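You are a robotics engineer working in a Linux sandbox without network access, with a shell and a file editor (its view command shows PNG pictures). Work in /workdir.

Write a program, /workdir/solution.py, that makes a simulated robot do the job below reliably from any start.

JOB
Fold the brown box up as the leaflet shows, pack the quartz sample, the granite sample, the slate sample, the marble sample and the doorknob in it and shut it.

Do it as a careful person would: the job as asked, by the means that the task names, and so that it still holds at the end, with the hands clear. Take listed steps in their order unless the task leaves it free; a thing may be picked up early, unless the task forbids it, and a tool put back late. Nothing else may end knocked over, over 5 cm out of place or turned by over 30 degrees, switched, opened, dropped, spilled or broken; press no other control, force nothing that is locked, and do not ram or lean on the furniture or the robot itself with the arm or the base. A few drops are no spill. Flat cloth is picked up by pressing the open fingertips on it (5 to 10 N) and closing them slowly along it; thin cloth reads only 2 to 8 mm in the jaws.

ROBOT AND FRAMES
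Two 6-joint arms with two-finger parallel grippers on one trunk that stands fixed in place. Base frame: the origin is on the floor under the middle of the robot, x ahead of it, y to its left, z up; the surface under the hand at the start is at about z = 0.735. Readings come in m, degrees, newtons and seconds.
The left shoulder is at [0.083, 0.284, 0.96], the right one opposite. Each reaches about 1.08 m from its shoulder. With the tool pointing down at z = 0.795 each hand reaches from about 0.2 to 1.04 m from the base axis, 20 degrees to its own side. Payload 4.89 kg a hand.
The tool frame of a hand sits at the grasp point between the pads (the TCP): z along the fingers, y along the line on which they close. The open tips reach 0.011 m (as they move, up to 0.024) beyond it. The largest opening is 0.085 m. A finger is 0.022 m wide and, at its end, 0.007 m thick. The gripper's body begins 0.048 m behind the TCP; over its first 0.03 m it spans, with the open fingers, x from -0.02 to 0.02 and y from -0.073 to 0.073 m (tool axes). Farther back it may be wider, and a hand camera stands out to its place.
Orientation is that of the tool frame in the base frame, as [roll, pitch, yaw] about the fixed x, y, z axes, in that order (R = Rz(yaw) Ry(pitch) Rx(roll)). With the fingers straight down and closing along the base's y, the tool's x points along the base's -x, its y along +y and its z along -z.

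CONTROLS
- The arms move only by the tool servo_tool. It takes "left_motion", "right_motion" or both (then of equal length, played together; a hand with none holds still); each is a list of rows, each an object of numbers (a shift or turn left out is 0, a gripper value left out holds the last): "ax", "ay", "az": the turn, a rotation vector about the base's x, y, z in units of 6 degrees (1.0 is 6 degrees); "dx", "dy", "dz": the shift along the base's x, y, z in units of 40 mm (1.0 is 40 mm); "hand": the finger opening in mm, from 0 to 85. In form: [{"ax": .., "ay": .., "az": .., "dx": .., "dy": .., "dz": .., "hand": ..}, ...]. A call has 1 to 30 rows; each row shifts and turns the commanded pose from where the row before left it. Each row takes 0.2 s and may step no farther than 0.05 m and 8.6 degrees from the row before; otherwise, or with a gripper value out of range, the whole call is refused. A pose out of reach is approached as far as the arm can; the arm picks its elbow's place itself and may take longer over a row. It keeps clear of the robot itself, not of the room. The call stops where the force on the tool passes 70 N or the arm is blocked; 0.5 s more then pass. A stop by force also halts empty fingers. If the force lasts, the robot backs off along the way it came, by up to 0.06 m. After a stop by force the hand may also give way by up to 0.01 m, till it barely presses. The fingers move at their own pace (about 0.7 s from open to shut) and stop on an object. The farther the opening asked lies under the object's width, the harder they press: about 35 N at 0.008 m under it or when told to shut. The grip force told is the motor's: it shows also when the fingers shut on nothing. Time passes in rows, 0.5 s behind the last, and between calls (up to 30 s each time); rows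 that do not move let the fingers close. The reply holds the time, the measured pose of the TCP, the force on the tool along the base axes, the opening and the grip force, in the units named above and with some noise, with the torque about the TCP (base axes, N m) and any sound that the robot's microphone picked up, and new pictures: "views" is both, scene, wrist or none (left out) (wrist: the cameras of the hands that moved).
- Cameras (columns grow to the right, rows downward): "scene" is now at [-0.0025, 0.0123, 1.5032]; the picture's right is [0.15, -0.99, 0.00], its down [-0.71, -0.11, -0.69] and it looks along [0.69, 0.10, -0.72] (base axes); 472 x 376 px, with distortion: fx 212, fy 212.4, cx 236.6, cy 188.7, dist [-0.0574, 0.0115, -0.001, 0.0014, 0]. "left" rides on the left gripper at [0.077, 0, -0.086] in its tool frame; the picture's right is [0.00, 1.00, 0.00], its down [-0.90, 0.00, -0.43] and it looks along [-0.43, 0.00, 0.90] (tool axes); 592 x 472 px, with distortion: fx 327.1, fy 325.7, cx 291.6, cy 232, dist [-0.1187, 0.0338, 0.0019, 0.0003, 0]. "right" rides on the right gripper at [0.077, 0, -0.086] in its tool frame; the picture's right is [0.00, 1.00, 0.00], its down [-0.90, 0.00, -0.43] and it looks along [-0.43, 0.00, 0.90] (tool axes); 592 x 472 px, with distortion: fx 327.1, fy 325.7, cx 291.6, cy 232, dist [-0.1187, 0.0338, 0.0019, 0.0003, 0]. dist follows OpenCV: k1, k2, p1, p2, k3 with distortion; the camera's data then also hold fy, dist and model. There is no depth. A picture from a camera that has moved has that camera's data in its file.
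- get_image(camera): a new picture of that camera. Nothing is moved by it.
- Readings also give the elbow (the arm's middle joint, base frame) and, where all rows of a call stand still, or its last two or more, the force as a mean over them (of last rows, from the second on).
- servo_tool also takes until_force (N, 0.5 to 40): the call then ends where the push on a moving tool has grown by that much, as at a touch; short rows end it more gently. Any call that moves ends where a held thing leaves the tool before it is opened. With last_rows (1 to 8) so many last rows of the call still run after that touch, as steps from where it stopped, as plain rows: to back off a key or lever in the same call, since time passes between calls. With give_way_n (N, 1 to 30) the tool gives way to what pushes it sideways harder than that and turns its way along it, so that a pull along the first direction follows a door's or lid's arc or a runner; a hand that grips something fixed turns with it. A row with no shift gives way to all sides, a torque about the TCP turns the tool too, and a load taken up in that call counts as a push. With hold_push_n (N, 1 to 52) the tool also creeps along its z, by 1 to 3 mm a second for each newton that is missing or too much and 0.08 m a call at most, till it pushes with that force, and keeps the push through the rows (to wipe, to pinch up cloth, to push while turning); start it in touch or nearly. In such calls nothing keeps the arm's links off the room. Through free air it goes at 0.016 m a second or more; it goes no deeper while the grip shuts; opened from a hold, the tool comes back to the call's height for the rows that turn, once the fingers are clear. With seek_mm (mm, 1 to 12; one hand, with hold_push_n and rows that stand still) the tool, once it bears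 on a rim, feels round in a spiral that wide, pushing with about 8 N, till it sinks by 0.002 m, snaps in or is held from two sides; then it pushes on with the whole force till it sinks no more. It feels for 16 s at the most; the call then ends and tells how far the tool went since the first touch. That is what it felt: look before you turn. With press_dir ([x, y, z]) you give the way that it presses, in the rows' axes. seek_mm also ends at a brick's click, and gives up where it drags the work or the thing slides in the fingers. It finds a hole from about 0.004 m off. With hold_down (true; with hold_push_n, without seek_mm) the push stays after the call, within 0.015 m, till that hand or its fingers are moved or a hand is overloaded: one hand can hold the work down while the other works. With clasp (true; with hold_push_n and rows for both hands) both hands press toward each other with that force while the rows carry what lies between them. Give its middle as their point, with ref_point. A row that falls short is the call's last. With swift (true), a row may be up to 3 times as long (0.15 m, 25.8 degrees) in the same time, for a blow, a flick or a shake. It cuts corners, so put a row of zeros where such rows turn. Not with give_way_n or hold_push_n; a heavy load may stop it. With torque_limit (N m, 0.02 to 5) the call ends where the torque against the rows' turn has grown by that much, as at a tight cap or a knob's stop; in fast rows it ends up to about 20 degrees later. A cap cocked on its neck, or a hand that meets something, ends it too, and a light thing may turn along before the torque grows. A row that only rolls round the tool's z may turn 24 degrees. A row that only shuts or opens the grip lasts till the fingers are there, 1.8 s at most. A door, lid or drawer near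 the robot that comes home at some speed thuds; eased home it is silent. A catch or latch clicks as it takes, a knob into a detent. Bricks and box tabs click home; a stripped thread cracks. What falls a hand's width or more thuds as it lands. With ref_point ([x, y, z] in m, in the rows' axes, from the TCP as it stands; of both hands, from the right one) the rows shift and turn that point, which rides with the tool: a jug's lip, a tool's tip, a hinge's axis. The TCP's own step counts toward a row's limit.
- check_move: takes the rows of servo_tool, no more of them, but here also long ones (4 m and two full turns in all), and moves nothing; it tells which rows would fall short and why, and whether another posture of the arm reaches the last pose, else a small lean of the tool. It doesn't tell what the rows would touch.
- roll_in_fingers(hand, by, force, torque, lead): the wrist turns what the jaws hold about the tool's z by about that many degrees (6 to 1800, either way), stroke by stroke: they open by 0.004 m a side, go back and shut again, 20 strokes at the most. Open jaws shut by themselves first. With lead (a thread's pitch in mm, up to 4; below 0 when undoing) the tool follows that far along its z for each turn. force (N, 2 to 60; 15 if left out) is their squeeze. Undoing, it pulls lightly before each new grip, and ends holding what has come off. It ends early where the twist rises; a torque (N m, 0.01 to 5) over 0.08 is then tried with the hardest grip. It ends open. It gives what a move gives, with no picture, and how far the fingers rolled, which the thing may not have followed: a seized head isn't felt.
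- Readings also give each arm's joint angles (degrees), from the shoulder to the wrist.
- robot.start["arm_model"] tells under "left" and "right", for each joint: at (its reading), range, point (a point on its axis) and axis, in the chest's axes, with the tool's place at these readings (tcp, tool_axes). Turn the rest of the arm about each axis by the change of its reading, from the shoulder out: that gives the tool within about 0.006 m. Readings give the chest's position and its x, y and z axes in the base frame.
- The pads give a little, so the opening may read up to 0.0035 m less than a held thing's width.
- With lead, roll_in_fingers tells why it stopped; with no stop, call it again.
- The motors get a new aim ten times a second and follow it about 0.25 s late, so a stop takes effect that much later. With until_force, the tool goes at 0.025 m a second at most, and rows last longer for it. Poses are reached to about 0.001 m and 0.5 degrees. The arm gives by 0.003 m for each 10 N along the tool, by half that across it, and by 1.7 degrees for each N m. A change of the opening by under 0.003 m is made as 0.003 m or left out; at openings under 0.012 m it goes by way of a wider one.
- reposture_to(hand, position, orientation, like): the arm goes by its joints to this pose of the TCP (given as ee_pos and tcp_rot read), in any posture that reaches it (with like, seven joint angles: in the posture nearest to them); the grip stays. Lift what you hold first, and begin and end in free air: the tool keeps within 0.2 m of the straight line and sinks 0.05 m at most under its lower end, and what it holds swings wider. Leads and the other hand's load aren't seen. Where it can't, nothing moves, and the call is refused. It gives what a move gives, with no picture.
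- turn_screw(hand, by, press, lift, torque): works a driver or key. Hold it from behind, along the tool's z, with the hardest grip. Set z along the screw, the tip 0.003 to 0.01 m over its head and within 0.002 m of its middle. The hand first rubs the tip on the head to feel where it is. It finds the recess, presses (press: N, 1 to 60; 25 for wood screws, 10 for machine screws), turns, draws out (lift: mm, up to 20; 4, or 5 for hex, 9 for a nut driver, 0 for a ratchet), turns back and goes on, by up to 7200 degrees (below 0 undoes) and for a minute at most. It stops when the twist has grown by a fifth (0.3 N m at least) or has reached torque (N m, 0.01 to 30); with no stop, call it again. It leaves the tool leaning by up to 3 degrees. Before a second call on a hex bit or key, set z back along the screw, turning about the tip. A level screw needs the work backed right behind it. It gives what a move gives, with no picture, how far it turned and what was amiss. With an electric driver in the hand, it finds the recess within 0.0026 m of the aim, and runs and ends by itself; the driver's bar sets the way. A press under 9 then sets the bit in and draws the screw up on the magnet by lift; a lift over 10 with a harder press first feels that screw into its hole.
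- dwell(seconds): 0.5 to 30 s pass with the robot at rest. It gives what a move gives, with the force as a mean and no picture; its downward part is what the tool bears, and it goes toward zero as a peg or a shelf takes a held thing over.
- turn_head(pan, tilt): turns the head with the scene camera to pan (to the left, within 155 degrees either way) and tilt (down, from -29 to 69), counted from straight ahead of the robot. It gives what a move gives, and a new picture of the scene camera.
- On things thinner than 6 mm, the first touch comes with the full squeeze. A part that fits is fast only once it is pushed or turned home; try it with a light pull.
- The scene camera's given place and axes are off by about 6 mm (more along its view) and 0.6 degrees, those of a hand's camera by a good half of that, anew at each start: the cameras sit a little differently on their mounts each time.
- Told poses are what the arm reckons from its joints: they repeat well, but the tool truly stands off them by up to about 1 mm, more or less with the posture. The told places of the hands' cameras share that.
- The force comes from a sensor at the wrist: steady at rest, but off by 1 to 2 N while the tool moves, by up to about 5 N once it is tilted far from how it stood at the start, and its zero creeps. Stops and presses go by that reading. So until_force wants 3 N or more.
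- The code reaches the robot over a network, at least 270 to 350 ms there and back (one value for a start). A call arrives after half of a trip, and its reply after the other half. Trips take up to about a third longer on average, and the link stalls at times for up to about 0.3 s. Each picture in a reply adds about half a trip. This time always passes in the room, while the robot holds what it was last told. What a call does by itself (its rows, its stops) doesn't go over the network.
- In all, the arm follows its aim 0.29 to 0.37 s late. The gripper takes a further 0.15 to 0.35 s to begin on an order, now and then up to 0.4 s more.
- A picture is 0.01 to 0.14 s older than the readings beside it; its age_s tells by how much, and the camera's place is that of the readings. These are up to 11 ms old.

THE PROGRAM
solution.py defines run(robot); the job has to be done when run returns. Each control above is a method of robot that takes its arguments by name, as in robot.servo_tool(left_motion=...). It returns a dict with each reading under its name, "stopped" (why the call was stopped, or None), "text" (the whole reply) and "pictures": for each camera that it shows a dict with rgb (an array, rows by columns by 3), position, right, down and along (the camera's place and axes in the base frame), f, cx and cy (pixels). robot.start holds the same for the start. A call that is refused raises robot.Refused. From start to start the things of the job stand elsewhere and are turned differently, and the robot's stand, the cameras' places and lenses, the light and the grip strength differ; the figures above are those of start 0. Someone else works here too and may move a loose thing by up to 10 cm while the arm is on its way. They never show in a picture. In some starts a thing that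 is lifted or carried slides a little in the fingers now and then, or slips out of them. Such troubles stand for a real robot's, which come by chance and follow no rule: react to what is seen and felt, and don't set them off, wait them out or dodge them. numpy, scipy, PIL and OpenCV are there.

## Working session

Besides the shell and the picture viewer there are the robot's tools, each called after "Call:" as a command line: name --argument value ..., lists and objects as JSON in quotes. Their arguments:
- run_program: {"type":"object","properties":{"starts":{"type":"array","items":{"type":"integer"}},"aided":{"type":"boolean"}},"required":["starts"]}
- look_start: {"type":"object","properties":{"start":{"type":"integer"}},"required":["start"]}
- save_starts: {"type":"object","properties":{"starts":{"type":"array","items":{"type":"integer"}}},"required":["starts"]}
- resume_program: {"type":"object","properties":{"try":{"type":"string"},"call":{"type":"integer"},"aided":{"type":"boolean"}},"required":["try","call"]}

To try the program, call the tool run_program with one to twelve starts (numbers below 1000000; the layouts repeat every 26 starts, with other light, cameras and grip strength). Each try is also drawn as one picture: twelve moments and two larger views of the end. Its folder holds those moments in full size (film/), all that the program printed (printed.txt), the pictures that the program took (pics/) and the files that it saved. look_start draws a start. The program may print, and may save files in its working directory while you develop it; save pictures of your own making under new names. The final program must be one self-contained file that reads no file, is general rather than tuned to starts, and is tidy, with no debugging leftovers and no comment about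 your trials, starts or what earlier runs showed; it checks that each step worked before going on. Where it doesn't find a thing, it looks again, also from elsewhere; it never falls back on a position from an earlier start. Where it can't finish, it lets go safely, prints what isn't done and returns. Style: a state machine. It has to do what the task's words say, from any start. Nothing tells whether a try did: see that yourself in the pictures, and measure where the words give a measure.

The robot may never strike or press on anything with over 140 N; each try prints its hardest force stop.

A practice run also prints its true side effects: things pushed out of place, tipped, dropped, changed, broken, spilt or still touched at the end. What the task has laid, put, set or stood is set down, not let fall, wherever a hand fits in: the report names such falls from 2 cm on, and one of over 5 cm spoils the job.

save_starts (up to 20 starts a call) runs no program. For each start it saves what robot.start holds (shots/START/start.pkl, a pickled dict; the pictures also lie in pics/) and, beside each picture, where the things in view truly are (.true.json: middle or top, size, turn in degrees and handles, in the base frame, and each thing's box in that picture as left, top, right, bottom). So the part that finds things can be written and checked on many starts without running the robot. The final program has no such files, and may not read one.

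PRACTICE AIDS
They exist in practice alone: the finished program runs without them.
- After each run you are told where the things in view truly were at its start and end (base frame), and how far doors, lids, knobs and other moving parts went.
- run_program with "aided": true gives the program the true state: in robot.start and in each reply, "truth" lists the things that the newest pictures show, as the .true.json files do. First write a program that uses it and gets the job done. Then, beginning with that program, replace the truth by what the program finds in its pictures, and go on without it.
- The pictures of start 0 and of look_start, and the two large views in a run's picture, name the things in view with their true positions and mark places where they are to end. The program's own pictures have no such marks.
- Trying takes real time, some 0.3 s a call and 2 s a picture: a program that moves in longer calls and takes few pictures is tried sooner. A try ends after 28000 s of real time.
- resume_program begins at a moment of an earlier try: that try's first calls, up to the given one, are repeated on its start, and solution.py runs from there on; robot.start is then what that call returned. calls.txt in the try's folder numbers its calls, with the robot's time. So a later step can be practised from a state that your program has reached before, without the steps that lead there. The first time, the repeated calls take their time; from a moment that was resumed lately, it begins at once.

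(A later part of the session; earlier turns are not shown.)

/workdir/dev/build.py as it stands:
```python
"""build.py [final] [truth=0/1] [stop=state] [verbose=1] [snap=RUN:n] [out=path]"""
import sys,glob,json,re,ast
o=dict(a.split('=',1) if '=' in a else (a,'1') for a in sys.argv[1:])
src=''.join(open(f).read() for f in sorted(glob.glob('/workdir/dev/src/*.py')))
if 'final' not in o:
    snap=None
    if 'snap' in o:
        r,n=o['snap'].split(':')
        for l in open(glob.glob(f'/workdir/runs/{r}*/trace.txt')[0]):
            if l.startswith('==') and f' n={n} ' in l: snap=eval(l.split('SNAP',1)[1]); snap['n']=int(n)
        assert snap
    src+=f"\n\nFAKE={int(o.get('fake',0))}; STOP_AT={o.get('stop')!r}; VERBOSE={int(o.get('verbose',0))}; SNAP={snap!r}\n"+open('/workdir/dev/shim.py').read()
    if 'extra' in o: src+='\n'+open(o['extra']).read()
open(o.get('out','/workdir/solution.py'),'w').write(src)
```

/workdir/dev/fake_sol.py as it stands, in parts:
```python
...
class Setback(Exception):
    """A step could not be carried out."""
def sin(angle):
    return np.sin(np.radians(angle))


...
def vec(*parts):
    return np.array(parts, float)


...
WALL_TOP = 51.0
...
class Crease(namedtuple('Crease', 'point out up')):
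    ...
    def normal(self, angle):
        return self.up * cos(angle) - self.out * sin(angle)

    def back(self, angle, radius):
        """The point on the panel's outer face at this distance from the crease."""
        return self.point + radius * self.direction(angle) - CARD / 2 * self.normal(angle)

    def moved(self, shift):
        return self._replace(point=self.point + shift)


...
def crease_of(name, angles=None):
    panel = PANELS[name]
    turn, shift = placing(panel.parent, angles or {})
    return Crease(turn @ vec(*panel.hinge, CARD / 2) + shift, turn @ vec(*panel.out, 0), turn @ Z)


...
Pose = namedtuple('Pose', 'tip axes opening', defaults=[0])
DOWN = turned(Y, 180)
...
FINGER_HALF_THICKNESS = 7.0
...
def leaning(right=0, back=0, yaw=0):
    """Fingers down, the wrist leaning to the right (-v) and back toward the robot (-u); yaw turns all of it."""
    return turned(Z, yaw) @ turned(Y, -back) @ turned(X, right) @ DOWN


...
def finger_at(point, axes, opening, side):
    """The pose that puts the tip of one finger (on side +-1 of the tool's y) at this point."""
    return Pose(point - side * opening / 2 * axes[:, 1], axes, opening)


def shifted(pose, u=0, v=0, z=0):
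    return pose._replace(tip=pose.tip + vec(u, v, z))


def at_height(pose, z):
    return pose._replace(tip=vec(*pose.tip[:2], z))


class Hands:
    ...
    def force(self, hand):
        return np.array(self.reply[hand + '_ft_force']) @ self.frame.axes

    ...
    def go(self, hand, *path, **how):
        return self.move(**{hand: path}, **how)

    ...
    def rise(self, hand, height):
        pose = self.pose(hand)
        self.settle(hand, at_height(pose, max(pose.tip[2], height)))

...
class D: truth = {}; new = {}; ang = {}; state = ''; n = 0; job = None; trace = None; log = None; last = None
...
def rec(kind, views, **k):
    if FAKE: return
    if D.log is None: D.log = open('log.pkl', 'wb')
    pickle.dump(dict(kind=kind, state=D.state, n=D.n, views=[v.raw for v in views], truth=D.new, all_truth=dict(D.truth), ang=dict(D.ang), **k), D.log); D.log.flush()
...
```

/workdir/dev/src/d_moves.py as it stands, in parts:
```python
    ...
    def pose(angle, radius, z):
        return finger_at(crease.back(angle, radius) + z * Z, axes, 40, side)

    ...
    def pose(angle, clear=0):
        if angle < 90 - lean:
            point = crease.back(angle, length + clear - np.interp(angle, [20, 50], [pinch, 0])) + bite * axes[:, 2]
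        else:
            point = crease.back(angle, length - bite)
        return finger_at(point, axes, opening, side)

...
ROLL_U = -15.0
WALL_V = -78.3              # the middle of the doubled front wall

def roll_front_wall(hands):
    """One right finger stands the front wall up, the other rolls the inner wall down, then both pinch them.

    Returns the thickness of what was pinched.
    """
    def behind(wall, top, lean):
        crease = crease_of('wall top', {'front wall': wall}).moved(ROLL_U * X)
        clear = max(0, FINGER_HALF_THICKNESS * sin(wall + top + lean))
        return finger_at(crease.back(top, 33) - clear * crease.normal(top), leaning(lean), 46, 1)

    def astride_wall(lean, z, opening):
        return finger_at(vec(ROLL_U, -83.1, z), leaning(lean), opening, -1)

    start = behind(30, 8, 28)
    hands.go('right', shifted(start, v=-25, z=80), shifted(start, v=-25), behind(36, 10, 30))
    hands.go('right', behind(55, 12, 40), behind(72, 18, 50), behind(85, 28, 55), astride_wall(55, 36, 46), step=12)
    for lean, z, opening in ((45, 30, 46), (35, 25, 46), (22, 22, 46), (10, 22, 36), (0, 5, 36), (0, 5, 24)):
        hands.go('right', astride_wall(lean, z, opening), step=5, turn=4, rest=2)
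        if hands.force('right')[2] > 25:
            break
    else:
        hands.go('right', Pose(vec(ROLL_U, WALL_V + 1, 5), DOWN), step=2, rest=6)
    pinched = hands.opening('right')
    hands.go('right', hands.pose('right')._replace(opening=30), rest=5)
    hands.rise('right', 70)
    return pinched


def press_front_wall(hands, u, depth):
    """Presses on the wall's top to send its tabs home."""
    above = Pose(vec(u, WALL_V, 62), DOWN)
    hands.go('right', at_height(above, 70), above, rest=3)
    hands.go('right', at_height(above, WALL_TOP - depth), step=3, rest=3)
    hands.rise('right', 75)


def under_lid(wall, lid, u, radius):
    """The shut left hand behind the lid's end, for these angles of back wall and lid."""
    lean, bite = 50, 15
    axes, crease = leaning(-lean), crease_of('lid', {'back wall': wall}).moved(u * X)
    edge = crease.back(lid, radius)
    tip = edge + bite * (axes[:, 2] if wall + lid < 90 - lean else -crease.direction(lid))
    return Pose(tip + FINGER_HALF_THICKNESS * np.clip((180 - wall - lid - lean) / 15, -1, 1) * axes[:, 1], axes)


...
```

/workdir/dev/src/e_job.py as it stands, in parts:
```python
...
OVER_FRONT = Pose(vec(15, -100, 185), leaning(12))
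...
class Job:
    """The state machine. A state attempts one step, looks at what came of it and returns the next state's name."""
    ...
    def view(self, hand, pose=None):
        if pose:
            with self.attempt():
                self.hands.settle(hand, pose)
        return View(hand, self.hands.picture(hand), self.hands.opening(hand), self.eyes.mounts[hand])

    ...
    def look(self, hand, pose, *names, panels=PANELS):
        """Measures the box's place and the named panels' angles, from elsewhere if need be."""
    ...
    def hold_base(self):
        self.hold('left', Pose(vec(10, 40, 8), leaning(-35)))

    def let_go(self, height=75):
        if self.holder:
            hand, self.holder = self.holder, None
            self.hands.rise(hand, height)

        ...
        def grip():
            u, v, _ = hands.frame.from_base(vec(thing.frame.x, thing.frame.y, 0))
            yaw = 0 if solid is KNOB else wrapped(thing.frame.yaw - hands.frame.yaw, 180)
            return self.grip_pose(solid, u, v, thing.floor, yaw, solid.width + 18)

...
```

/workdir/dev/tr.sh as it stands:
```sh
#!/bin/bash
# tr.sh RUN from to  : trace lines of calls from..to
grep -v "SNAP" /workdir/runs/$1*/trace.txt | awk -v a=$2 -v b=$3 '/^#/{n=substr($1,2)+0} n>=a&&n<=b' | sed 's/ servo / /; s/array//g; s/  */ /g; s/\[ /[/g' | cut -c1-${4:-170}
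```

```bash
cd /workdir; dev/tr.sh 037_start19 120 162 200; echo; grep "==" runs/037_start21/trace.txt | cut -c1-30 | tr '\n' ' '
```

```text
#120 picture x4 right | ns=87 fs=87 nfe=83 ffe=83 nbe=-24 fbe=-30 F=43
 EYES track True f0.26 [698.3 272.1 0.7] err[-1.1 1.7 0.2] ns 87/87 fs 87/87 nfe 83/83 ffe 83/83 F 42/43 cpu 2.2
#121 t269 roll_front R[-14. -169.4 36.9] f[0.6 -1.2 0.6] w46.0 | ns=86 fs=86 nfe=84 nbe=-24 fbe=-30 F=48 b[1.3 -1.7] -0.3
#122 t272 roll_front R[-14.3 -71. 57.8] f[0.4 -4.4 2.9] w47.3 | ns=85 fs=86 nfe=92 ffe=91 fbe=-30 F=91 T=31 I=13 b[1.3 -1.7] -0.3
#123 t274 roll_front R[-13.7 -67.3 49.1] f[1.6 -3.9 3.2] w46.8 | ns=85 fs=86 nfe=94 ffe=94 fbe=-30 F=91 T=52 I=13 b[1.3 -1.7] -0.3
#124 t276 roll_front R[-13.7 -64.6 41.6] f[2.2 -3.8 4. ] w47.3 | ns=86 fs=87 nfe=96 ffe=96 fbe=-30 F=91 T=71 I=13 b[1.3 -1.7] -0.3
#125 t278 roll_front R[-13.3 -62.6 35.6] f[0.8 -5.5 7.8] w48.1 | ns=88 fs=88 nfe=96 ffe=96 fbe=-30 F=91 T=81 I=21 b[1.3 -1.7] -0.3
#126 t280 roll_front R[-13.7 -66. 29.4] f[-0.6 -5.4 7.2] w35.9 | ns=90 fs=90 nfe=93 ffe=93 fbe=-30 F=91 T=95 I=26 b[1.5 -1.5] -0.5
#127 t283 roll_front R[-13.2 -66. 10.9] f[-0.9 -3.8 2.3] w36.4 | ns=90 fs=90 nfe=92 ffe=92 fbe=-30 F=91 T=98 I=46 b[1.5 -1.5] -0.5 stopped in row 5 (right hand): LEFT
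#128 t284 roll_front R[-13.4 -66. 9.5] f[1.5 -7.3 8.2] w36.4 | ns=90 fs=90 nfe=91 ffe=91 fbe=-30 F=90 T=98 I=46 b[1.5 -1.5] -0.5
#129 t287 roll_front R[-13.7 -71.4 7.6] f[2.5 -4.3 5.1] w25.5 | ns=90 fs=90 nfe=90 ffe=90 fbe=-30 F=89 T=97 I=61 b[1.5 -1.3] -0.7
#130 t290 roll_front R[-13.9 -75.2 7.8] f[2. 1.1 5.5] w18.5g | ns=90 fs=90 nfe=90 ffe=90 fbe=-30 F=89 T=79 I=89 b[1.5 -1.3] -0.7
#131 t292 roll_front R[-14. -74.7 8.1] f[-0.2 1.7 -0.2] w30.7 | ns=90 fs=90 nfe=90 ffe=90 fbe=-30 F=88 T=81 I=78 b[1.5 -1.3] -0.7
#132 t294 roll_front R[-14.1 -74.8 70.6] f[-0. -0.4 -0.2] w30.4 | ns=90 fs=90 nfe=87 ffe=88 fbe=-30 F=52 T=56 I=46 b[1.5 -1.3] -0.7
#133 t296 roll_front R[14.6 -99.7 184.8] f[0.1 -0.3 -0.1] w0.0 | ns=90 fs=90 nfe=87 ffe=88 nbe=-24 fbe=-30 I=46 b[1.4 -1.3] -0.8
#137 picture x4 right | ns=90 fs=90 nfe=87 ffe=88 nbe=-24 fbe=-30 I=46
 EYES track True f0.18 [696. 274. -0.1] err[-3.8 3.2 -0. ] ns 93/90 fs 87/90 nfe 6/87 ffe -63/88 F 82/? T 18/? I 5/46 cpu 2.7
#138 t304 roll_front R[-15.6 -169.2 36.1] f[0.6 -1.1 0.4] w46.0 | ns=90 fs=90 nfe=87 nbe=-24 fbe=-30 F=52 T=56 I=46 b[4.2 -3.1] 0.1
#139 t307 roll_front R[-15.5 -72.8 55.6] f[-1.1 -8.1 2.7] w48.9 | ns=90 fs=90 nfe=91 ffe=91 fbe=-30 F=90 T=56 I=46 b[4.2 -3.1] 0.1
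#140 t309 roll_front R[-15.4 -71.2 46.9] f[-1. -11.7 2.8] w50.7 | ns=90 fs=90 nfe=91 ffe=91 fbe=-30 F=90 T=56 I=46 b[4.2 -2.7] 0.1
#141 t312 roll_front R[-15.1 -69.5 39.3] f[-3.1 -15.5 3.3] w52.5 | ns=89 fs=90 nfe=111 ffe=111 fbe=-30 F=91 T=56 I=46 b[4.4 -1.9] 0.3
#142 t314 roll_front R[-14.5 -69.2 37.2] f[-5.7 -23.6 12.2] w54.1g | ns=89 fs=90 nfe=112 ffe=112 fbe=-30 F=91 T=56 I=48 b[4.8 -0.9] 0.1
#143 t316 roll_front R[-15.2 -65.7 25.7] f[1.2 -2. 2.7] w36.4 | ns=91 fs=91 nfe=90 ffe=90 fbe=-30 F=90 T=70 I=60 b[4.8 -0.7] 0.1 stopped in row 6 (right hand): LEFT
#144 t318 roll_front R[-15.3 -65.9 25.7] f[1.1 -1.8 2.1] w36.4 | ns=91 fs=91 nfe=90 ffe=90 fbe=-30 F=90 T=70 I=60 b[4.8 -0.7] 0.1
#145 t320 roll_front R[-14.9 -65.6 6. ] f[-0.1 -2.9 2.9] w36.9 | ns=90 fs=91 nfe=90 ffe=90 fbe=-30 F=89 T=80 I=66 b[4.8 -0.9] 0.1
#146 t323 roll_front R[-15.3 -72.2 4.6] f[-2.4 -4.4 1.3] w23.7 | ns=90 fs=91 nfe=90 ffe=90 fbe=-30 F=90 T=85 I=77 b[4.8 -0.9] 0.1
#147 t326 roll_front R[-15.4 -79.4 4.9] f[-2.8 -8.6 2.1] w9.1g | ns=90 fs=91 nfe=90 ffe=90 fbe=-30 F=90 T=71 I=109 b[4.8 -0.9] 0.1
#148 t328 roll_front R[-15.4 -79.2 5.2] f[-0.1 -0.3 0.4] w30.4 | ns=90 fs=91 nfe=90 ffe=90 fbe=-30 F=90 T=78 I=101 b[4.8 -0.9] 0.1
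#149 t330 roll_front R[-15.5 -78.7 69.8] f[0. 0. -0.1] w30.4 | ns=90 fs=91 nfe=90 ffe=90 fbe=-30 F=90 T=78 I=101 b[4.8 -0.9] 0.1
#150 t332 roll_front R[15. -99.3 184.5] f[0. -0.7 0. ] w0.0 | ns=90 fs=91 ffe=90 nbe=-24 fbe=-30 F=90 T=79 I=100 b[4.8 -1.1] 0.1
#154 picture x4 right | ns=90 fs=91 ffe=90 nbe=-24 fbe=-30 F=90 T=79 I=100
 EYES track True f0.27 [699.9 276.3 0.3] err[-0.9 3.5 0.3] F 87/90 cpu 0.7
#155 t338 lock_front R[-14.9 -78. 61.4] f[-0.1 -0.5 0.4] w0.0 | ns=90 fs=91 nfe=90 ffe=90 fbe=-30 F=90 T=79 I=100 b[0.9 -3.7] -0.1
#156 t340 lock_front R[-14.5 -77.2 51.2] f[-0. -1.3 9.3] w0.0 | ns=90 fs=91 nfe=90 ffe=90 fbe=-30 F=90 T=81 I=98 b[0.9 -3.7] -0.1 heard: click, click
#157 t342 lock_front R[-14.8 -76.5 74. ] f[-0.3 -0.3 -0.4] w0.0 | ns=90 fs=91 nfe=90 ffe=90 fbe=-30 F=90 T=81 I=98 b[0.9 -3.7] -0.1
#158 t344 lock_front R[15. -99.1 184.1] f[-0.1 -0.5 -0.2] w0.0 | ns=90 fs=91 ffe=90 nbe=-24 fbe=-30 F=90 T=81 I=98 b[0.9 -3.7] -0.1
#162 picture x4 right | ns=90 fs=91 ffe=90 nbe=-24 fbe=-30 F=90 T=81 I=98
 EYES track True f0.25 [699.9 275.5 0.4] err[-0.9 2.9 0.2] F 88/90 cpu 0.7

== survey n=0 SNAP {'state': ' == place_blank n=3 SNAP {'stat == place_blank n=10 SNAP {'sta == calibrate n=13 SNAP {'state == fold_far_side n=22 SNAP {'s == fold_near_side n=38 SNAP {' == fold_front_ears n=48 SNAP { == fold_front_ears n=54 SNAP { == square_sides n=60 SNAP {'st == raise_front n=70 SNAP {'sta == roll_front n=75 SNAP {'stat == lock_front n=90 SNAP {'stat == shift_box n=95 SNAP {'state == fold_back_ears n=106 SNAP { == fold_back_ears n=114 SNAP { == raise_back n=120 SNAP {'sta == hold_lid n=126 SNAP {'state == fold_wings n=134 SNAP {'sta == fold_wings n=143 SNAP {'sta == fold_flap n=158 SNAP {'stat == free_lid n=171 SNAP {'state == pack n=173 SNAP {'state': ' == pack n=189 SNAP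 {'state': ' == pack n=205 SNAP {'state': ' == pack n=216 SNAP {'state': ' == pack n=227 SNAP {'state': ' == pack n=238 SNAP {'state': ' == swing_lid n=240 SNAP {'stat == shut_lid n=247 SNAP {'state == slide_back n=262 SNAP {'sta 
```

```bash
cd /workdir; for r in 037_start21 037_start14 032_start12 030_start3 030_start18 030_start21; do echo $r; grep -v SNAP runs/$r/trace.txt | grep -E "roll_front|lock_front" | sed 's/ servo / /; s/array//g; s/  */ /g; s/\[ /[/g; s/nbe=[-0-9]* //; s/fbe=[-0-9]* //' | cut -c1-150 | tail -n +6 | head -24; done
```

```text
037_start21
#81 t229 roll_front R[-13.3 -65.7 29.2] f[-0.1 -2.8 1.9] w35.9 | ns=87 fs=87 nfe=94 ffe=94 F=91 T=70 I=54 b[1. -0.5] 0.2 stopped in row 6 (right hand)
#82 t231 roll_front R[-13.5 -65.8 28.7] f[2.1 -3.1 6.6] w35.9 | ns=87 fs=87 nfe=94 ffe=94 F=91 T=71 I=54 b[1. -0.5] 0.2
#83 t233 roll_front R[-14.1 -65.9 7.7] f[0.5 -4.7 6. ] w35.9 | ns=89 fs=90 nfe=90 ffe=90 F=90 T=91 I=55 b[1. -0.5] 0.2
#84 t235 roll_front R[-15.4 -69.7 5.1] f[-0.9 1.9 -0.6] w33.6 | ns=90 fs=90 nfe=90 ffe=90 F=88 T=85 I=69 b[1. -0.5] 0.2 stopped in row 4 (right hand):
#85 t237 roll_front R[-15. -71.7 4.4] f[-0.2 -2.5 -0.4] w24.8 | ns=90 fs=90 nfe=90 ffe=90 F=89 T=86 I=75 b[1. -0.5] 0.2
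#86 t240 roll_front R[-15. -79.2 4.8] f[-2.1 -5.5 0.4] w9.2g | ns=90 fs=90 nfe=90 ffe=90 F=90 T=71 I=109 b[1. -0.5] 0.2
#87 t242 roll_front R[-15.2 -78.5 4.8] f[0.3 0.2 0.3] w30.0 | ns=90 fs=90 nfe=90 ffe=90 F=90 T=73 I=106 b[1. -0.5] 0.2
#88 t244 roll_front R[-15.1 -78.4 70.6] f[0.3 -0.3 -0.2] w30.4 | ns=90 fs=90 nfe=90 ffe=90 F=90 T=73 I=106 b[1. -0.5] 0.2
#89 t246 roll_front R[14.6 -99.7 184.9] f[0.6 -0.5 0.3] w0.0 | ns=90 fs=90 ffe=90 F=90 T=73 I=106 b[1. -0.5] 0.2
#91 t250 lock_front R[-15.1 -77.8 61.6] f[0.4 -0. 0.3] w0.0 | ns=90 fs=90 nfe=90 ffe=90 F=90 T=73 I=105 b[0.7 -0.6] 0.2
#92 t252 lock_front R[-15. -77.8 51.1] f[-2.7 -0.9 9.1] w0.0 | ns=90 fs=90 nfe=90 ffe=90 F=90 T=81 I=98 b[0.7 -0.6] 0.2 heard: click, click
#93 t254 lock_front R[-15.1 -78.3 75. ] f[0.7 -0. -0.4] w0.0 | ns=90 fs=90 nfe=90 ffe=90 F=90 T=81 I=98 b[0.7 -0.6] 0.2
#94 t256 lock_front R[14.9 -99.8 184.8] f[-0.4 -0.4 0.3] w0.0 | ns=90 fs=90 ffe=90 F=90 T=81 I=98 b[0.7 -0.6] 0.2
037_start14
#101 t241 roll_front R[-13.1 -65.1 28.2] f[-1.5 0.3 3.2] w35.1 | ns=86 fs=86 nfe=94 ffe=94 F=90 T=64 I=63 b[-1.5 0.5] 0.0 stopped in row 6 (right hand
#102 t243 roll_front R[-13.8 -65.9 26.9] f[0.5 2.8 4. ] w35.1 | ns=87 fs=87 nfe=93 ffe=93 F=90 T=66 I=64 b[-1.5 0.5] 0.0
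#103 t245 roll_front R[-14.9 -65.4 5.4] f[2. -0.3 1.5] w36.0 | ns=88 fs=88 nfe=90 ffe=90 F=89 T=79 I=66 b[-1.5 0.5] 0.0
#104 t248 roll_front R[-14.9 -71.3 3.7] f[2.4 1.3 0. ] w24.1 | ns=88 fs=88 nfe=90 ffe=90 F=89 T=76 I=86 b[-1.5 0.5] 0.0
#105 t251 roll_front R[-14.7 -78.6 3.6] f[-0.9 -1.9 0.4] w9.3g | ns=88 fs=88 nfe=90 ffe=90 F=90 T=70 I=110 b[-1.5 0.5] 0.0
#106 t253 roll_front R[-14.4 -78.3 3. ] f[-0.5 1.1 0.2] w30.4 | ns=88 fs=88 nfe=90 ffe=90 F=90 T=70 I=108 b[-1.5 0.5] 0.0
#107 t255 roll_front R[-13.9 -78.3 69.4] f[-0.3 0.8 -0.6] w30.4 | ns=88 fs=88 nfe=90 ffe=90 F=90 T=70 I=108 b[-1.5 0.5] 0.0
#108 t256 roll_front R[14.6 -100. 184.9] f[-1.1 1.1 0.4] w0.0 | ns=88 fs=88 ffe=90 F=90 T=70 I=108 b[-1.5 0.5] 0.0
#112 t262 lock_front R[-14.4 -78. 61.2] f[-0.6 1.2 1.3] w0.0 | ns=88 fs=88 nfe=90 ffe=90 F=90 T=70 I=108 b[-0.7 0.7] 0.1
#113 t264 lock_front R[-15. -77.6 51.1] f[-3.7 -0.1 10.6] w0.0 | ns=89 fs=89 nfe=90 ffe=90 F=90 T=80 I=99 b[-0.7 0.7] 0.1 heard: click, click
#114 t266 lock_front R[-14.7 -77.7 74.4] f[-0.6 -0. 0.1] w0.0 | ns=89 fs=89 nfe=90 ffe=90 F=90 T=80 I=99 b[-0.7 0.7] 0.1
#115 t268 lock_front R[15.1 -100. 184.6] f[-0.5 1. 0.3] w0.0 | ns=89 fs=89 ffe=90 F=90 T=80 I=99 b[-0.7 0.7] 0.1
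032_start12
#96 t266 roll_front R[-14.6 -65.1 26.6] f[0.6 1.3 2. ] w35.8 | ns=90 fs=90 nfe=90 ffe=90 F=90 T=98 I=27 b[0.2 -0.1] -0.2 stopped in row 6 (right hand)
#97 t268 roll_front R[-14.8 -65.7 25.7] f[1.9 0.3 3.6] w35.8 | ns=90 fs=90 nfe=90 ffe=90 F=90 T=98 I=29 b[0.2 -0.1] -0.2
#98 t270 roll_front R[-14.6 -64.8 4.6] f[2.2 1.2 1.3] w35.8 | ns=90 fs=90 nfe=90 ffe=90 F=90 T=97 I=48 b[0.2 -0.1] -0.2
#99 t273 roll_front R[-15.5 -70.1 4. ] f[-0.6 1.9 -0.4] w26.2 | ns=90 fs=90 nfe=90 ffe=90 F=89 T=96 I=63 b[0.2 -0.1] -0.2
#100 t276 roll_front R[-15.1 -78.4 5.2] f[-0.8 -2.2 3.6] w9.3g | ns=90 fs=90 nfe=90 ffe=90 F=90 T=72 I=108 b[0.2 -0.1] -0.2
#101 t278 roll_front R[-15.6 -78.5 4.5] f[0.3 -0.2 -0.4] w30.4 | ns=90 fs=90 nfe=90 ffe=90 F=90 T=78 I=101 b[0.2 -0.1] -0.2
#102 t280 roll_front R[-15.8 -78.8 69.3] f[-0.2 -0.4 -0.6] w30.4 | ns=90 fs=90 nfe=90 ffe=90 F=90 T=79 I=100 b[0.2 -0.1] -0.2
#103 t282 roll_front R[14.1 -99.6 184. ] f[0.7 -0.4 -0.2] w0.0 | ns=90 fs=90 ffe=90 F=90 T=79 I=100 b[0.2 -0.1] -0.2
#105 t286 roll_front R[-14.5 -169.4 35.4] f[1.1 -1. -0.2] w46.1 | ns=90 fs=90 nfe=90 F=90 T=79 I=100 b[-0.7 -5.1] -0.1
#106 t289 roll_front R[-14.8 -72.4 55.1] f[-0.2 -9.1 3.2] w46.7 | ns=90 fs=90 nfe=90 ffe=90 F=90 T=80 I=100 b[-0.7 -5.1] -0.1 heard: click, click
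#107 t291 roll_front R[-14.6 -71.1 47.2] f[-1.6 -12.9 5. ] w48.6 | ns=90 fs=90 nfe=90 ffe=90 F=90 T=80 I=100 b[-0.5 -4.5] -0.3
#108 t293 roll_front R[-14.5 -70.2 41.1] f[-1. -18. 7.] w50.6 | ns=90 fs=90 nfe=91 ffe=91 F=91 T=80 I=100 b[-0.5 -4.1] -0.1
#109 t295 roll_front R[-14.1 -69.4 34.9] f[-2.7 -21.6 12.6] w51.8g | ns=90 fs=90 nfe=91 ffe=91 F=91 T=80 I=100 b[-0.3 -3.3] -0.3
#110 t297 roll_front R[-14.1 -66.8 24.8] f[0.2 -5.7 3.7] w37.1 | ns=90 fs=90 nfe=90 ffe=90 F=90 T=80 I=99 b[0.3 -2.3] -0.1
#111 t300 roll_front R[-13.7 -66.7 5.2] f[0.1 -6.7 4.3] w37.8 | ns=90 fs=90 nfe=90 ffe=90 F=90 T=80 I=99 b[0.3 -2.3] -0.1
#112 t302 roll_front R[-14. -72.5 4.6] f[0.4 -7.1 4.7] w25.9 | ns=90 fs=90 nfe=90 ffe=90 F=90 T=80 I=99 b[0.3 -2.3] -0.1
#113 t305 roll_front R[-13.9 -80.4 4.1] f[-0.9 -13.9 5. ] w9.3g | ns=90 fs=90 nfe=90 ffe=90 F=90 T=81 I=99 b[0.3 -2.1] -0.1
#114 t307 roll_front R[-13.7 -79.3 2.9] f[-1. 1. 2.] w30.4 | ns=90 fs=90 nfe=90 ffe=90 F=90 T=81 I=98 b[0.3 -2.1] -0.1
#115 t309 roll_front R[-13.3 -79.1 68.3] f[0.2 -0.2 -1.1] w30.4 | ns=90 fs=90 nfe=90 ffe=90 F=90 T=81 I=98 b[0.3 -2.1] -0.1
#116 t311 roll_front R[14.5 -100.1 185.3] f[0.1 -0.6 -0.6] w0.0 | ns=90 fs=90 ffe=90 F=90 T=81 I=98 b[0.3 -2.3] -0.1
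#118 t314 lock_front R[14. -100.7 185.1] f[0.2 -0.7 -0.7] w0.0 | ns=90 fs=90 ffe=90 F=90 T=81 I=98 b[-0.4 -2.8] -0.0
PRINT END t733 n292 fs=90 nfe=90 ffe=90 fw=94 fl=86 F=90 T=82 I=97 lid=93 {'place_blank': 3, 'raise_front': 2, 'roll_front': 2}
030_start3
#70 t173 lock_front R[-14.3 -64.8 27.9] f[1.7 -0.8 5.1] w35.6 | ns=87 fs=87 nfe=94 ffe=94 F=91 T=70 I=57 b[-0.1 0. ] 0.1
#71 t175 lock_front R[-14.4 -65.4 13.1] f[-0.2 -0.8 0.8] w35.1 | ns=89 fs=89 nfe=92 ffe=92 F=90 T=88 I=56 b[-0.1 0. ] 0.1 stopped in row 4 (right hand
#72 t177 lock_front R[-14. -64.9 7.4] f[0.2 -4. 4.9] w36.0 | ns=90 fs=89 nfe=90 ffe=90 F=90 T=92 I=54 b[-0.1 0.2] 0.1
#73 t179 lock_front R[-14. -70.4 5.3] f[2.4 -0.6 0.6] w25.6 | ns=90 fs=90 nfe=90 ffe=90 F=89 T=95 I=65 b[-0.1 0.2] 0.1 stopped in row 4 (right hand): 
#74 t180 lock_front R[-14.2 -70.4 5.3] f[2.4 0. 1.4] w25.6 | ns=90 fs=90 nfe=90 ffe=90 F=89 T=95 I=65 b[-0.1 0.2] 0.1
#75 t183 lock_front R[-14.1 -78.5 6.2] f[0.1 -3.4 4.2] w9.2 | ns=90 fs=90 nfe=90 ffe=90 F=90 T=71 I=109 b[-0.1 0.2] 0.1
#76 t185 lock_front R[-13.6 -78.8 6.5] f[-0.2 0.3 0.9] w30.0 | ns=90 fs=90 nfe=90 ffe=90 F=90 T=76 I=103 b[-0.1 0.2] 0.1
#77 t187 lock_front R[-13.8 -78.7 69.6] f[0.3 0.4 0.2] w30.0 | ns=90 fs=90 nfe=90 ffe=90 F=90 T=76 I=102 b[-0.1 0.2] 0.1
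#78 t189 lock_front R[-14.8 -77.7 61.5] f[0.4 0.9 1.1] w0.0 | ns=90 fs=90 nfe=90 ffe=90 F=90 T=77 I=102 b[-0.1 0.2] 0.1
#79 t192 lock_front R[-14.8 -78. 51.3] f[-0.6 -0.7 9.3] w0.0 | ns=90 fs=90 nfe=90 ffe=90 F=90 T=81 I=98 b[-0.1 0.2] 0.1 heard: click, click
#80 t193 lock_front R[-14.9 -77.4 74.9] f[0.3 0.1 0.2] w0.0 | ns=90 fs=90 nfe=90 ffe=90 F=90 T=81 I=98 b[-0.1 0.2] 0.1
#81 t195 lock_front R[14.7 -99.7 185.4] f[0.3 0.5 0.4] w0.0 | ns=90 fs=90 ffe=90 F=90 T=81 I=98 b[-0.1 0.2] 0.1
030_start18
#82 t197 lock_front R[-14.3 -64.3 28.7] f[-1. 0.7 2.5] w36.4 | ns=87 fs=87 nfe=94 ffe=94 F=90 T=71 I=54 b[0. 0.] -0.0 stopped in row 6 (right hand): L
#83 t199 lock_front R[-14.7 -65.1 26.1] f[0.5 0.9 2.8] w36.4 | ns=88 fs=88 nfe=93 ffe=93 F=90 T=74 I=54 b[0. 0.] -0.0
#84 t201 lock_front R[-14.8 -65.3 5.3] f[1.2 0.1 2.3] w36.8 | ns=89 fs=89 nfe=90 ffe=90 F=88 T=88 I=56 b[0. 0.] -0.0
#85 t203 lock_front R[-14.9 -70.7 3.1] f[2.9 3.5 0.2] w25.2 | ns=89 fs=89 nfe=90 ffe=90 F=89 T=92 I=68 b[0. 0.] -0.0
#86 t206 lock_front R[-14.7 -78.1 3.7] f[-2.7 -2. -0.2] w9.2 | ns=89 fs=89 nfe=90 ffe=90 F=90 T=71 I=109 b[0. 0.] -0.0
#87 t208 lock_front R[-14.3 -78.4 3.2] f[0.1 0.5 0.1] w30.4 | ns=89 fs=89 nfe=90 ffe=90 F=90 T=74 I=105 b[0. 0.] -0.0
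#88 t209 lock_front R[-14. -78.9 69.2] f[-0.2 0.4 -0.5] w30.4 | ns=89 fs=89 nfe=90 ffe=90 F=90 T=74 I=105 b[0. 0.] -0.0
#89 t211 lock_front R[-15.3 -78.7 61. ] f[0. 0.5 0.1] w0.0 | ns=89 fs=89 nfe=90 ffe=90 F=90 T=74 I=105 b[0. 0.] -0.0
#90 t214 lock_front R[-14.7 -78. 50.8] f[-4.2 -0.5 9.2] w0.0 | ns=89 fs=89 nfe=90 ffe=90 F=90 T=81 I=98 b[0. 0.] -0.0 heard: click, click
#91 t215 lock_front R[-14.2 -78.7 74.2] f[-0.2 0.3 -0.3] w0.0 | ns=89 fs=89 nfe=90 ffe=90 F=90 T=81 I=98 b[0. 0.] -0.0
#92 t217 lock_front R[15.6 -100.5 184.3] f[-0.5 0.5 -0.4] w0.0 | ns=89 fs=89 ffe=90 F=90 T=81 I=98 b[0. 0.] -0.0
030_start21
#71 t180 lock_front R[-13.9 -65.4 28. ] f[0.7 -2. 5.4] w34.9 | ns=90 fs=90 nfe=92 ffe=92 F=91 T=98 I=26 b[0.2 -0.1] -0.2
#72 t182 lock_front R[-13.9 -65.2 13.8] f[-0.8 -2.5 1.2] w35.3 | ns=90 fs=90 nfe=90 ffe=91 F=90 T=98 I=44 b[0.2 -0.1] -0.2 stopped in row 4 (right han
#73 t184 lock_front R[-13.8 -65.5 7.7] f[2.1 -1.4 4.9] w34.9 | ns=90 fs=90 nfe=90 ffe=90 F=90 T=98 I=48 b[0.2 -0.1] -0.2
#74 t188 lock_front R[-15.3 -71. 5.3] f[-1.1 -0.1 1.4] w24.8 | ns=90 fs=90 nfe=90 ffe=90 F=89 T=88 I=73 b[-0. -0.1] -0.4 stopped in row 4 (right hand)
#75 t189 lock_front R[-14.9 -70.9 5.2] f[-1.2 -0.6 1.1] w24.8 | ns=90 fs=90 nfe=90 ffe=90 F=89 T=88 I=72 b[-0. -0.1] -0.4
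#76 t192 lock_front R[-15. -78.4 5.7] f[1.6 -3.7 2.2] w9.2 | ns=90 fs=90 nfe=90 ffe=90 F=90 T=71 I=109 b[-0. 0.1] -0.4
#77 t194 lock_front R[-14.8 -78. 6.2] f[-0.2 0.2 0.3] w30.4 | ns=90 fs=90 nfe=90 ffe=90 F=90 T=78 I=101 b[-0. 0.1] -0.4
#78 t196 lock_front R[-15.6 -77.8 70.4] f[0.7 0.1 -0.4] w30.4 | ns=90 fs=90 nfe=90 ffe=90 F=90 T=78 I=101 b[-0. 0.1] -0.4
#79 t198 lock_front R[-15.1 -78.2 62.4] f[-0.2 -0.2 0.2] w0.0 | ns=90 fs=90 nfe=90 ffe=90 F=90 T=79 I=100 b[0.2 0.1] -0.2
#80 t201 lock_front R[-14.7 -77.9 51.2] f[-0.6 -0.3 8.6] w0.0 | ns=90 fs=90 nfe=90 ffe=90 F=90 T=81 I=98 b[0.2 0.1] -0.2 heard: click, click
#81 t202 lock_front R[-15.2 -77.4 74.9] f[0. 0.4 -0.2] w0.0 | ns=90 fs=90 nfe=90 ffe=90 F=90 T=81 I=98 b[0.2 0.1] -0.2
#82 t204 lock_front R[14.4 -100.2 185.5] f[0.3 -0. -0.1] w0.0 | ns=90 fs=90 ffe=90 F=90 T=81 I=98 b[0.2 0.1] -0.2
```

```bash
cd /workdir
cp -r dev/src dev/src_037
python3 - <<'EOF'
import re
p='/workdir/dev/src/d_moves.py'; s=open(p).read()
a=s.index('def roll_front_wall'); b=s.index('def under_lid')
s=s[:a]+'''def roll_front_wall(hands):
    """One right finger stands the front wall up and the other one rolls the inner wall down."""
    def behind(wall, top, lean):
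        crease = crease_of('wall top', {'front wall': wall}).moved(ROLL_U * X)
        clear = max(0, FINGER_HALF_THICKNESS * sin(wall + top + lean))
        return finger_at(crease.back(top, 33) - clear * crease.normal(top), leaning(lean), 46, 1)

    def astride_wall(lean, z, opening):
        return finger_at(vec(ROLL_U, -83.1, z), leaning(lean), opening, -1)

    start = behind(30, 8, 28)
    hands.go('right', shifted(start, v=-25, z=80), shifted(start, v=-25), behind(36, 10, 30))
    hands.go('right', behind(55, 12, 40), behind(72, 18, 50), behind(85, 28, 55), astride_wall(55, 36, 46), step=12)
    for lean, z, opening in ((45, 30, 46), (35, 25, 46), (22, 22, 46), (10, 22, 36), (0, 5, 36), (0, 5, 24)):
        hands.go('right', astride_wall(lean, z, opening), step=5, turn=4, rest=2)
        if hands.force('right')[2] > 25:
            raise Setback('the inner wall does not roll')


def pinch_front_wall(hands):
    """Pinches the inner wall to the front wall. Its tabs may wedge on the base; a little lift frees them."""
    pinch = Pose(vec(ROLL_U, WALL_V + 1, 5), DOWN)
    for _ in range(4):
        hands.go('right', pinch, step=2, rest=6)
        if hands.opening('right') > 11:
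            hands.go('right', shifted(pinch, z=5), step=2, rest=3)
        if hands.opening('right') < 11:
            return
        hands.go('right', shifted(pinch, v=6)._replace(opening=24), step=3, rest=3)
    raise Setback('the inner wall does not close up')


def press_tabs_home(hands):
    """The left hand presses on the wall's top while the right one eases its pinch and pinches again."""
    pinch = hands.pose('right')
    above = Pose(vec(48, pinch.tip[1] - 1, 62), leaning(-35, yaw=-35))
    hands.go('left', shifted(above, v=60, z=25), above, rest=2)
    hands.go('left', at_height(above, WALL_TOP - 3), step=3, rest=2)
    for _ in range(2):
        if hands.heard.count('click') < 2:
            hands.grip('right', 14)
            hands.go('left', at_height(above, WALL_TOP - 4), rest=2)
            hands.go('right', pinch, rest=6)
    hands.go('left', above, shifted(above, v=100, z=40))


def release_front_wall(hands):
    hands.go('right', hands.pose('right')._replace(opening=30), rest=5)
    hands.rise('right', 70)


def press_front_wall(hands, u, depth):
    """Presses on the wall's top to send its tabs home."""
    above = Pose(vec(u, WALL_V, 62), DOWN)
    hands.go('right', at_height(above, 70), above, rest=3)
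    hands.go('right', at_height(above, WALL_TOP - depth), step=3, rest=3)
    hands.rise('right', 75)


'''+s[b:]
open(p,'w').write(s)
EOF
cat > dev/x2.py <<'EOF'
def roll_front(self):
    D.state='roll'
    self.hold_base()
    roll_front_wall(self.hands)
    pinch_front_wall(self.hands)
    self.let_go()
    press_tabs_home(self.hands)
    release_front_wall(self.hands)
    rec('pic', [self.view('right', OVER_FRONT)])
    raise Stop
Job.roll_front = roll_front
EOF
python3 dev/build.py snap=037_start0:75 extra=dev/x2.py; grep -n "^75\b\|^76\b\|^ *75 " runs/037_start0/calls.txt | cut -c1-120; head -3 runs/037_start0/calls.txt | cut -c1-200
```

```text
75:75 211.0 s get_image
76:76 216.7 s servo_tool
1 0.2 s get_image
2 4.6 s servo_tool
3 5.0 s get_image
```

Call:
resume_program --try "037_start0" --call 75 --aided true

```text
start 0: the program ran to its end; ended at 265 s after 25 calls; force stops 0; side effects: none; picture: runs/038_start0/film.png
truly, at the start (base frame, m): brown box middle [0.674, 0.248, 0.736], turned -3.0 degrees; quartz sample middle [0.67, -0.091, 0.753], turned -90.0 degrees; brown box inside top [0.674, 0.25, 0.738], turned -3.0 degrees; granite sample middle [0.67, -0.023, 0.753], turned -90.0 degrees; slate sample middle [0.756, -0.091, 0.753], turned -90.0 degrees; marble sample middle [0.756, -0.023, 0.753], turned -90.0 degrees; doorknob middle [0.832, -0.057, 0.754], turned -90.0 degrees; brown box back wall middle [0.68, 0.354, 0.736], turned to -0.0 degrees (shut 90.0, open 0.0); brown box left back ear middle [0.58, 0.359, 0.736], turned to 0.0 degrees (shut 90.0, open 0.0); brown box lid middle [0.687, 0.454, 0.736], turned to 0.0 degrees (shut 90.0, open 0.0); brown box left lid wing middle [0.596, 0.463, 0.736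], turned to 0.0 degrees (shut 90.0, open 0.0); brown box right back ear middle [0.781, 0.347, 0.736], turned to 0.0 degrees (shut 90.0, open 0.0); brown box right lid wing middle [0.777, 0.452, 0.736], turned to 0.0 degrees (shut 90.0, open 0.0); brown box left side middle [0.574, 0.254, 0.736], turned to -0.0 degrees (shut 90.0, open 0.0); brown box lid flap middle [0.692, 0.55, 0.736], turned to 0.0 degrees (shut 90.0, open 0.0); blue swatch board middle [0.75, -0.057, 0.739], turned -90.0 degrees
truly, at the end (base frame, m): brown box middle [0.604, 0.227, 0.737], turned -1.0 degrees; quartz sample middle [0.67, -0.091, 0.753], turned -90.0 degrees; brown box inside top [0.604, 0.229, 0.738], turned -1.0 degrees; granite sample middle [0.67, -0.023, 0.753], turned -90.0 degrees; slate sample middle [0.756, -0.091, 0.753], turned -90.0 degrees; marble sample middle [0.756, -0.023, 0.753], turned -90.0 degrees; doorknob middle [0.832, -0.057, 0.754], turned -90.0 degrees; brown box right side middle [0.681, 0.226, 0.761], turned to 88.8 degrees (shut 90.0, open 0.0); brown box right back ear middle [0.693, 0.329, 0.76], turned to -21.5 degrees (shut 90.0, open 0.0); brown box wall top middle [0.603, 0.148, 0.785], turned to 79.3 degrees (shut 90.0, open 0.0); brown box right front ear middle [0.651, 0.148, 0.761], turned to 89.6 degrees (shut 90.0, open 0.0); brown box back wall middle [0.606, 0.333, 0.737], turned to -0.0 degrees (shut 90.0, open 0.0); brown box inner wall middle [0.603, 0.152, 0.762], turned to 99.7 degrees (shut 90.0, open 0.0); brown box front wall middle [0.603, 0.145, 0.761], turned to 89.5 degrees (shut 90.0, open 0.0); brown box left side middle [0.527, 0.228, 0.761], turned to 88.8 degrees (shut 90.0, open 0.0); brown box left front ear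 middle [0.555, 0.149, 0.761], turned to 89.6 degrees (shut 90.0, open 0.0)
truly, parts that move: brown box back wall turns from 90 (shut) to 0 (open) degrees: -0 at the start, -0.5 to 0.3 on the way, -0 at the end; brown box left back ear turns from 90 (shut) to 0 (open) degrees: 0 at the start, -49.7 to 0 on the way, -24.3 at the end; brown box lid turns from 90 (shut) to 0 (open) degrees: 0 at the start, -0.3 to 0 on the way, -0.3 at the end; brown box left lid wing turns from 90 (shut) to 0 (open) degrees: 0 at the start, 0 to 0 on the way, 0 at the end; brown box right back ear turns from 90 (shut) to 0 (open) degrees: 0 at the start, -45.7 to 0 on the way, -21.5 at the end; brown box right lid wing turns from 90 (shut) to 0 (open) degrees: 0 at the start, 0 to 0 on the way, 0 at the end; brown box left side turns from 90 (shut) to 0 (open) degrees: -0 at the start, -0 to 152.1 on the way, 88.8 at the end; brown box lid flap turns from 90 (shut) to 0 (open) degrees: 0 at the start, 0 to 0 on the way, 0 at the end
END t264 n100 ns=89 fs=89 nfe=90 ffe=90 fbe=-22 F=90 T=79 I=100 {}
```

```bash
cd /workdir; dev/tr.sh 038_start0 83 100 200 | sed 's/nbe=[-0-9]* //; s/fbe=[-0-9]* //'
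```

```text
#83 t230 roll R[-13.8 -64.7 7.6] f[2.8 -4. 3.6] w36.7 | ns=86 fs=86 nfe=91 ffe=91 F=89 T=57 I=85 b[-0.4 -0. ] 0.6
#84 t232 roll R[-14.9 -70.7 5.2] f[0.5 -1.1 1.4] w24.9 | ns=87 fs=87 nfe=90 ffe=90 F=89 T=51 I=108 b[-0.4 -0. ] 0.6 stopped in row 4 (right hand): LEFT
#85 t234 roll R[-14.9 -70.8 5.2] f[2.3 0.8 0.3] w24.9 | ns=87 fs=87 nfe=90 ffe=90 F=89 T=51 I=108 b[-0.4 -0. ] 0.6
#86 t237 roll R[-15. -78.2 4.3] f[-0.6 -1.5 -0.8] w9.5g | ns=88 fs=88 nfe=90 ffe=90 F=90 T=59 I=120 b[-0.4 -0. ] 0.6
#87 t238 roll L[7. 42.6 62.1] f[0.9 0.3 1.3] w0.0 | ns=88 fs=88 nfe=90 ffe=90 F=90 T=60 I=120 b[0.2 1.4] 0.2
#88 t241 roll L[48.2 -78.2 62.4] f[-0.1 -0.7 0.1] w0.0 | ns=88 fs=88 nfe=90 ffe=90 F=90 T=60 I=120 b[0.2 1.4] 0.2
#89 t244 roll L[48.6 -78. 54.2] f[-4.5 -0.1 17.4] w0.0 | ns=88 fs=88 nfe=90 ffe=90 F=90 T=60 I=119 b[0.2 1.4] 0.2
#90 t245 roll R[-15. -76.8 4.3] f[-0.3 2.1 -1.3] w14.3 | ns=88 fs=88 nfe=90 ffe=90 F=90 T=70 I=106 b[0.2 1.4] 0.2
#91 t247 roll L[48.8 -78.1 53.3] f[-1.9 -0.3 16.5] w0.0 | ns=88 fs=88 nfe=90 ffe=90 F=90 T=70 I=106 b[0.4 1.4] 0.4
#92 t250 roll R[-14.4 -76.8 4.4] f[-3.5 -1. 1.3] w9.2g | ns=88 fs=88 nfe=90 ffe=90 F=90 T=70 I=110 b[1.2 1.6] 0.2
#93 t251 roll R[-14.7 -76.7 3.5] f[0.4 0.2 0.6] w14.0 | ns=89 fs=89 nfe=90 ffe=90 F=90 T=80 I=99 b[1.2 1.6] 0.2
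#94 t253 roll L[49.4 -77.6 52.6] f[-0.3 0.3 13.4] w0.0 | ns=89 fs=89 nfe=90 ffe=90 F=90 T=80 I=99 b[1.2 1.6] 0.2 heard: click, click
#95 t256 roll R[-14.1 -76.6 3.6] f[-1.1 -1.1 -0.1] w9.2g | ns=89 fs=89 nfe=90 ffe=90 F=90 T=81 I=100 b[1.2 1.8] 0.1
#96 t258 roll L[48. 22. 102.6] f[-0.7 -0.3 0.3] w0.0 | ns=89 fs=89 nfe=90 ffe=90 F=90 T=81 I=100 b[1.4 1.8] -0.1
#97 t261 roll R[-14. -76.6 3.7] f[0.9 -0.2 -0.4] w30.0 | ns=89 fs=89 nfe=90 ffe=90 F=90 T=79 I=100 b[1.4 1.4] 0.1
#98 t262 roll R[-14.1 -76.6 70. ] f[0.8 0.3 -0.8] w30.0 | ns=89 fs=89 nfe=90 ffe=90 F=90 T=79 I=100 b[1.4 1.4] 0.1
#99 t264 roll R[14.9 -100. 185. ] f[1.2 0.2 -0.9] w0.0 | ns=89 fs=89 nfe=90 ffe=90 F=90 T=79 I=100 b[1.4 1.4] 0.1
#100 picture x1 right | ns=89 fs=89 nfe=90 ffe=90 F=90 T=79 I=100
PRINT END t264 n100 ns=89 fs=89 nfe=90 ffe=90 F=90 T=79 I=100 {}
```

```bash
cd /workdir; python3 - <<'EOF'
p='/workdir/dev/src/d_moves.py'; s=open(p).read()
s=s.replace('''    for _ in range(2):
        if hands.heard.count('click') < 2:
            hands.grip('right', 14)
            hands.go('left', at_height(above, WALL_TOP - 4), rest=2)
            hands.go('right', pinch, rest=6)
''','''    for _ in range(4):
        hands.go('right', pinch._replace(opening=14), rest=6)
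        if hands.heard.count('click') >= 2:
            break
        hands.go('right', pinch, rest=6)
''').replace("at_height(above, WALL_TOP - 3), step=3, rest=2)","at_height(above, WALL_TOP - 4), step=3, rest=2)")
open(p,'w').write(s)
EOF
python3 dev/build.py snap=037_start19:120 extra=dev/x2.py
```

```text
(no output)
```

Call:
resume_program --try "037_start19" --call 120 --aided true

```text
start 19: the program ran to its end; ended at 308 s after 20 calls; force stops 0; side effects: none; picture: runs/039_start19/film.png
truly, at the start (base frame, m): brown box middle [0.776, 0.3, 0.736], turned -1.0 degrees; quartz sample middle [0.766, -0.052, 0.753], turned -88.0 degrees; brown box inside top [0.776, 0.302, 0.738], turned -1.0 degrees; granite sample middle [0.763, 0.016, 0.753], turned -88.0 degrees; slate sample middle [0.852, -0.049, 0.753], turned -88.0 degrees; marble sample middle [0.849, 0.019, 0.753], turned -88.0 degrees; doorknob middle [0.927, -0.013, 0.754], turned -88.0 degrees; brown box left side middle [0.675, 0.301, 0.736], turned to -0.0 degrees (shut 90.0, open 0.0); brown box left front ear middle [0.674, 0.194, 0.736], turned to -0.0 degrees (shut 90.0, open 0.0); brown box left back ear middle [0.677, 0.407, 0.736], turned to 0.0 degrees (shut 90.0, open 0.0); brown box front wall middle [0.775, 0.194, 0.736], turned to -0.0 degrees (shut 90.0, open 0.0); brown box back wall middle [0.777, 0.406, 0.736], turned to -0.0 degrees (shut 90.0, open 0.0); brown box wall top middle [0.774, 0.167, 0.736], turned to -0.0 degrees (shut 90.0, open 0.0); brown box inner wall middle [0.774, 0.14, 0.736], turned to 0.0 degrees (shut 90.0, open 0.0); brown box left lid wing middle [0.688, 0.511, 0.736], turned to 0.0 degrees (shut 90.0, open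 0.0); brown box right side middle [0.877, 0.299, 0.736], turned to -0.0 degrees (shut 90.0, open 0.0)
truly, at the end (base frame, m): brown box middle [0.699, 0.274, 0.737], turned 1.0 degrees; quartz sample middle [0.766, -0.052, 0.753], turned -88.0 degrees; brown box inside top [0.699, 0.276, 0.738], turned 1.0 degrees; granite sample middle [0.763, 0.016, 0.753], turned -88.0 degrees; slate sample middle [0.852, -0.049, 0.753], turned -88.0 degrees; marble sample middle [0.849, 0.019, 0.753], turned -88.0 degrees; doorknob middle [0.927, -0.013, 0.754], turned -88.0 degrees; brown box right side middle [0.775, 0.275, 0.761], turned to 90.4 degrees (shut 90.0, open 0.0); brown box right back ear middle [0.787, 0.377, 0.761], turned to -30.1 degrees (shut 90.0, open 0.0); brown box wall top middle [0.7, 0.196, 0.785], turned to 83.2 degrees (shut 90.0, open 0.0); brown box right front ear middle [0.747, 0.196, 0.76], turned to 89.6 degrees (shut 90.0, open 0.0); brown box back wall middle [0.697, 0.38, 0.737], turned to -0.0 degrees (shut 90.0, open 0.0); brown box inner wall middle [0.7, 0.199, 0.762], turned to 95.9 degrees (shut 90.0, open 0.0); brown box front wall middle [0.7, 0.192, 0.761], turned to 89.4 degrees (shut 90.0, open 0.0); brown box left side middle [0.622, 0.273, 0.761], turned to 90.3 degrees (shut 90.0, open 0.0); brown box left front ear middle [0.653, 0.195, 0.76], turned to 89.6 degrees (shut 90.0, open 0.0)
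truly, parts that move: brown box left side turns from 90 (shut) to 0 (open) degrees: -0 at the start, -0 to 151.7 on the way, 90.3 at the end; brown box left front ear turns from 90 (shut) to 0 (open) degrees: -0 at the start, -48.4 to 156.4 on the way, 89.6 at the end; brown box left back ear turns from 90 (shut) to 0 (open) degrees: 0 at the start, -48.4 to 0 on the way, -24.2 at the end; brown box front wall turns from 90 (shut) to 0 (open) degrees: -0 at the start, -0 to 90.7 on the way, 89.4 at the end; brown box back wall turns from 90 (shut) to 0 (open) degrees: -0 at the start, -0.1 to 0.2 on the way, -0 at the end; brown box wall top turns from 90 (shut) to 0 (open) degrees: -0 at the start, -0 to 97.4 on the way, 83.2 at the end; brown box inner wall turns from 90 (shut) to 0 (open) degrees: 0 at the start, 0 to 108.6 on the way, 95.9 at the end; brown box left lid wing turns from 90 (shut) to 0 (open) degrees: 0 at the start, 0 to 0 on the way, 0 at the end
END t307 n140 ns=90 fs=90 nfe=90 ffe=90 fbe=-30 F=89 T=83 I=96 {'place_blank': 3, 'raise_front': 2}
```

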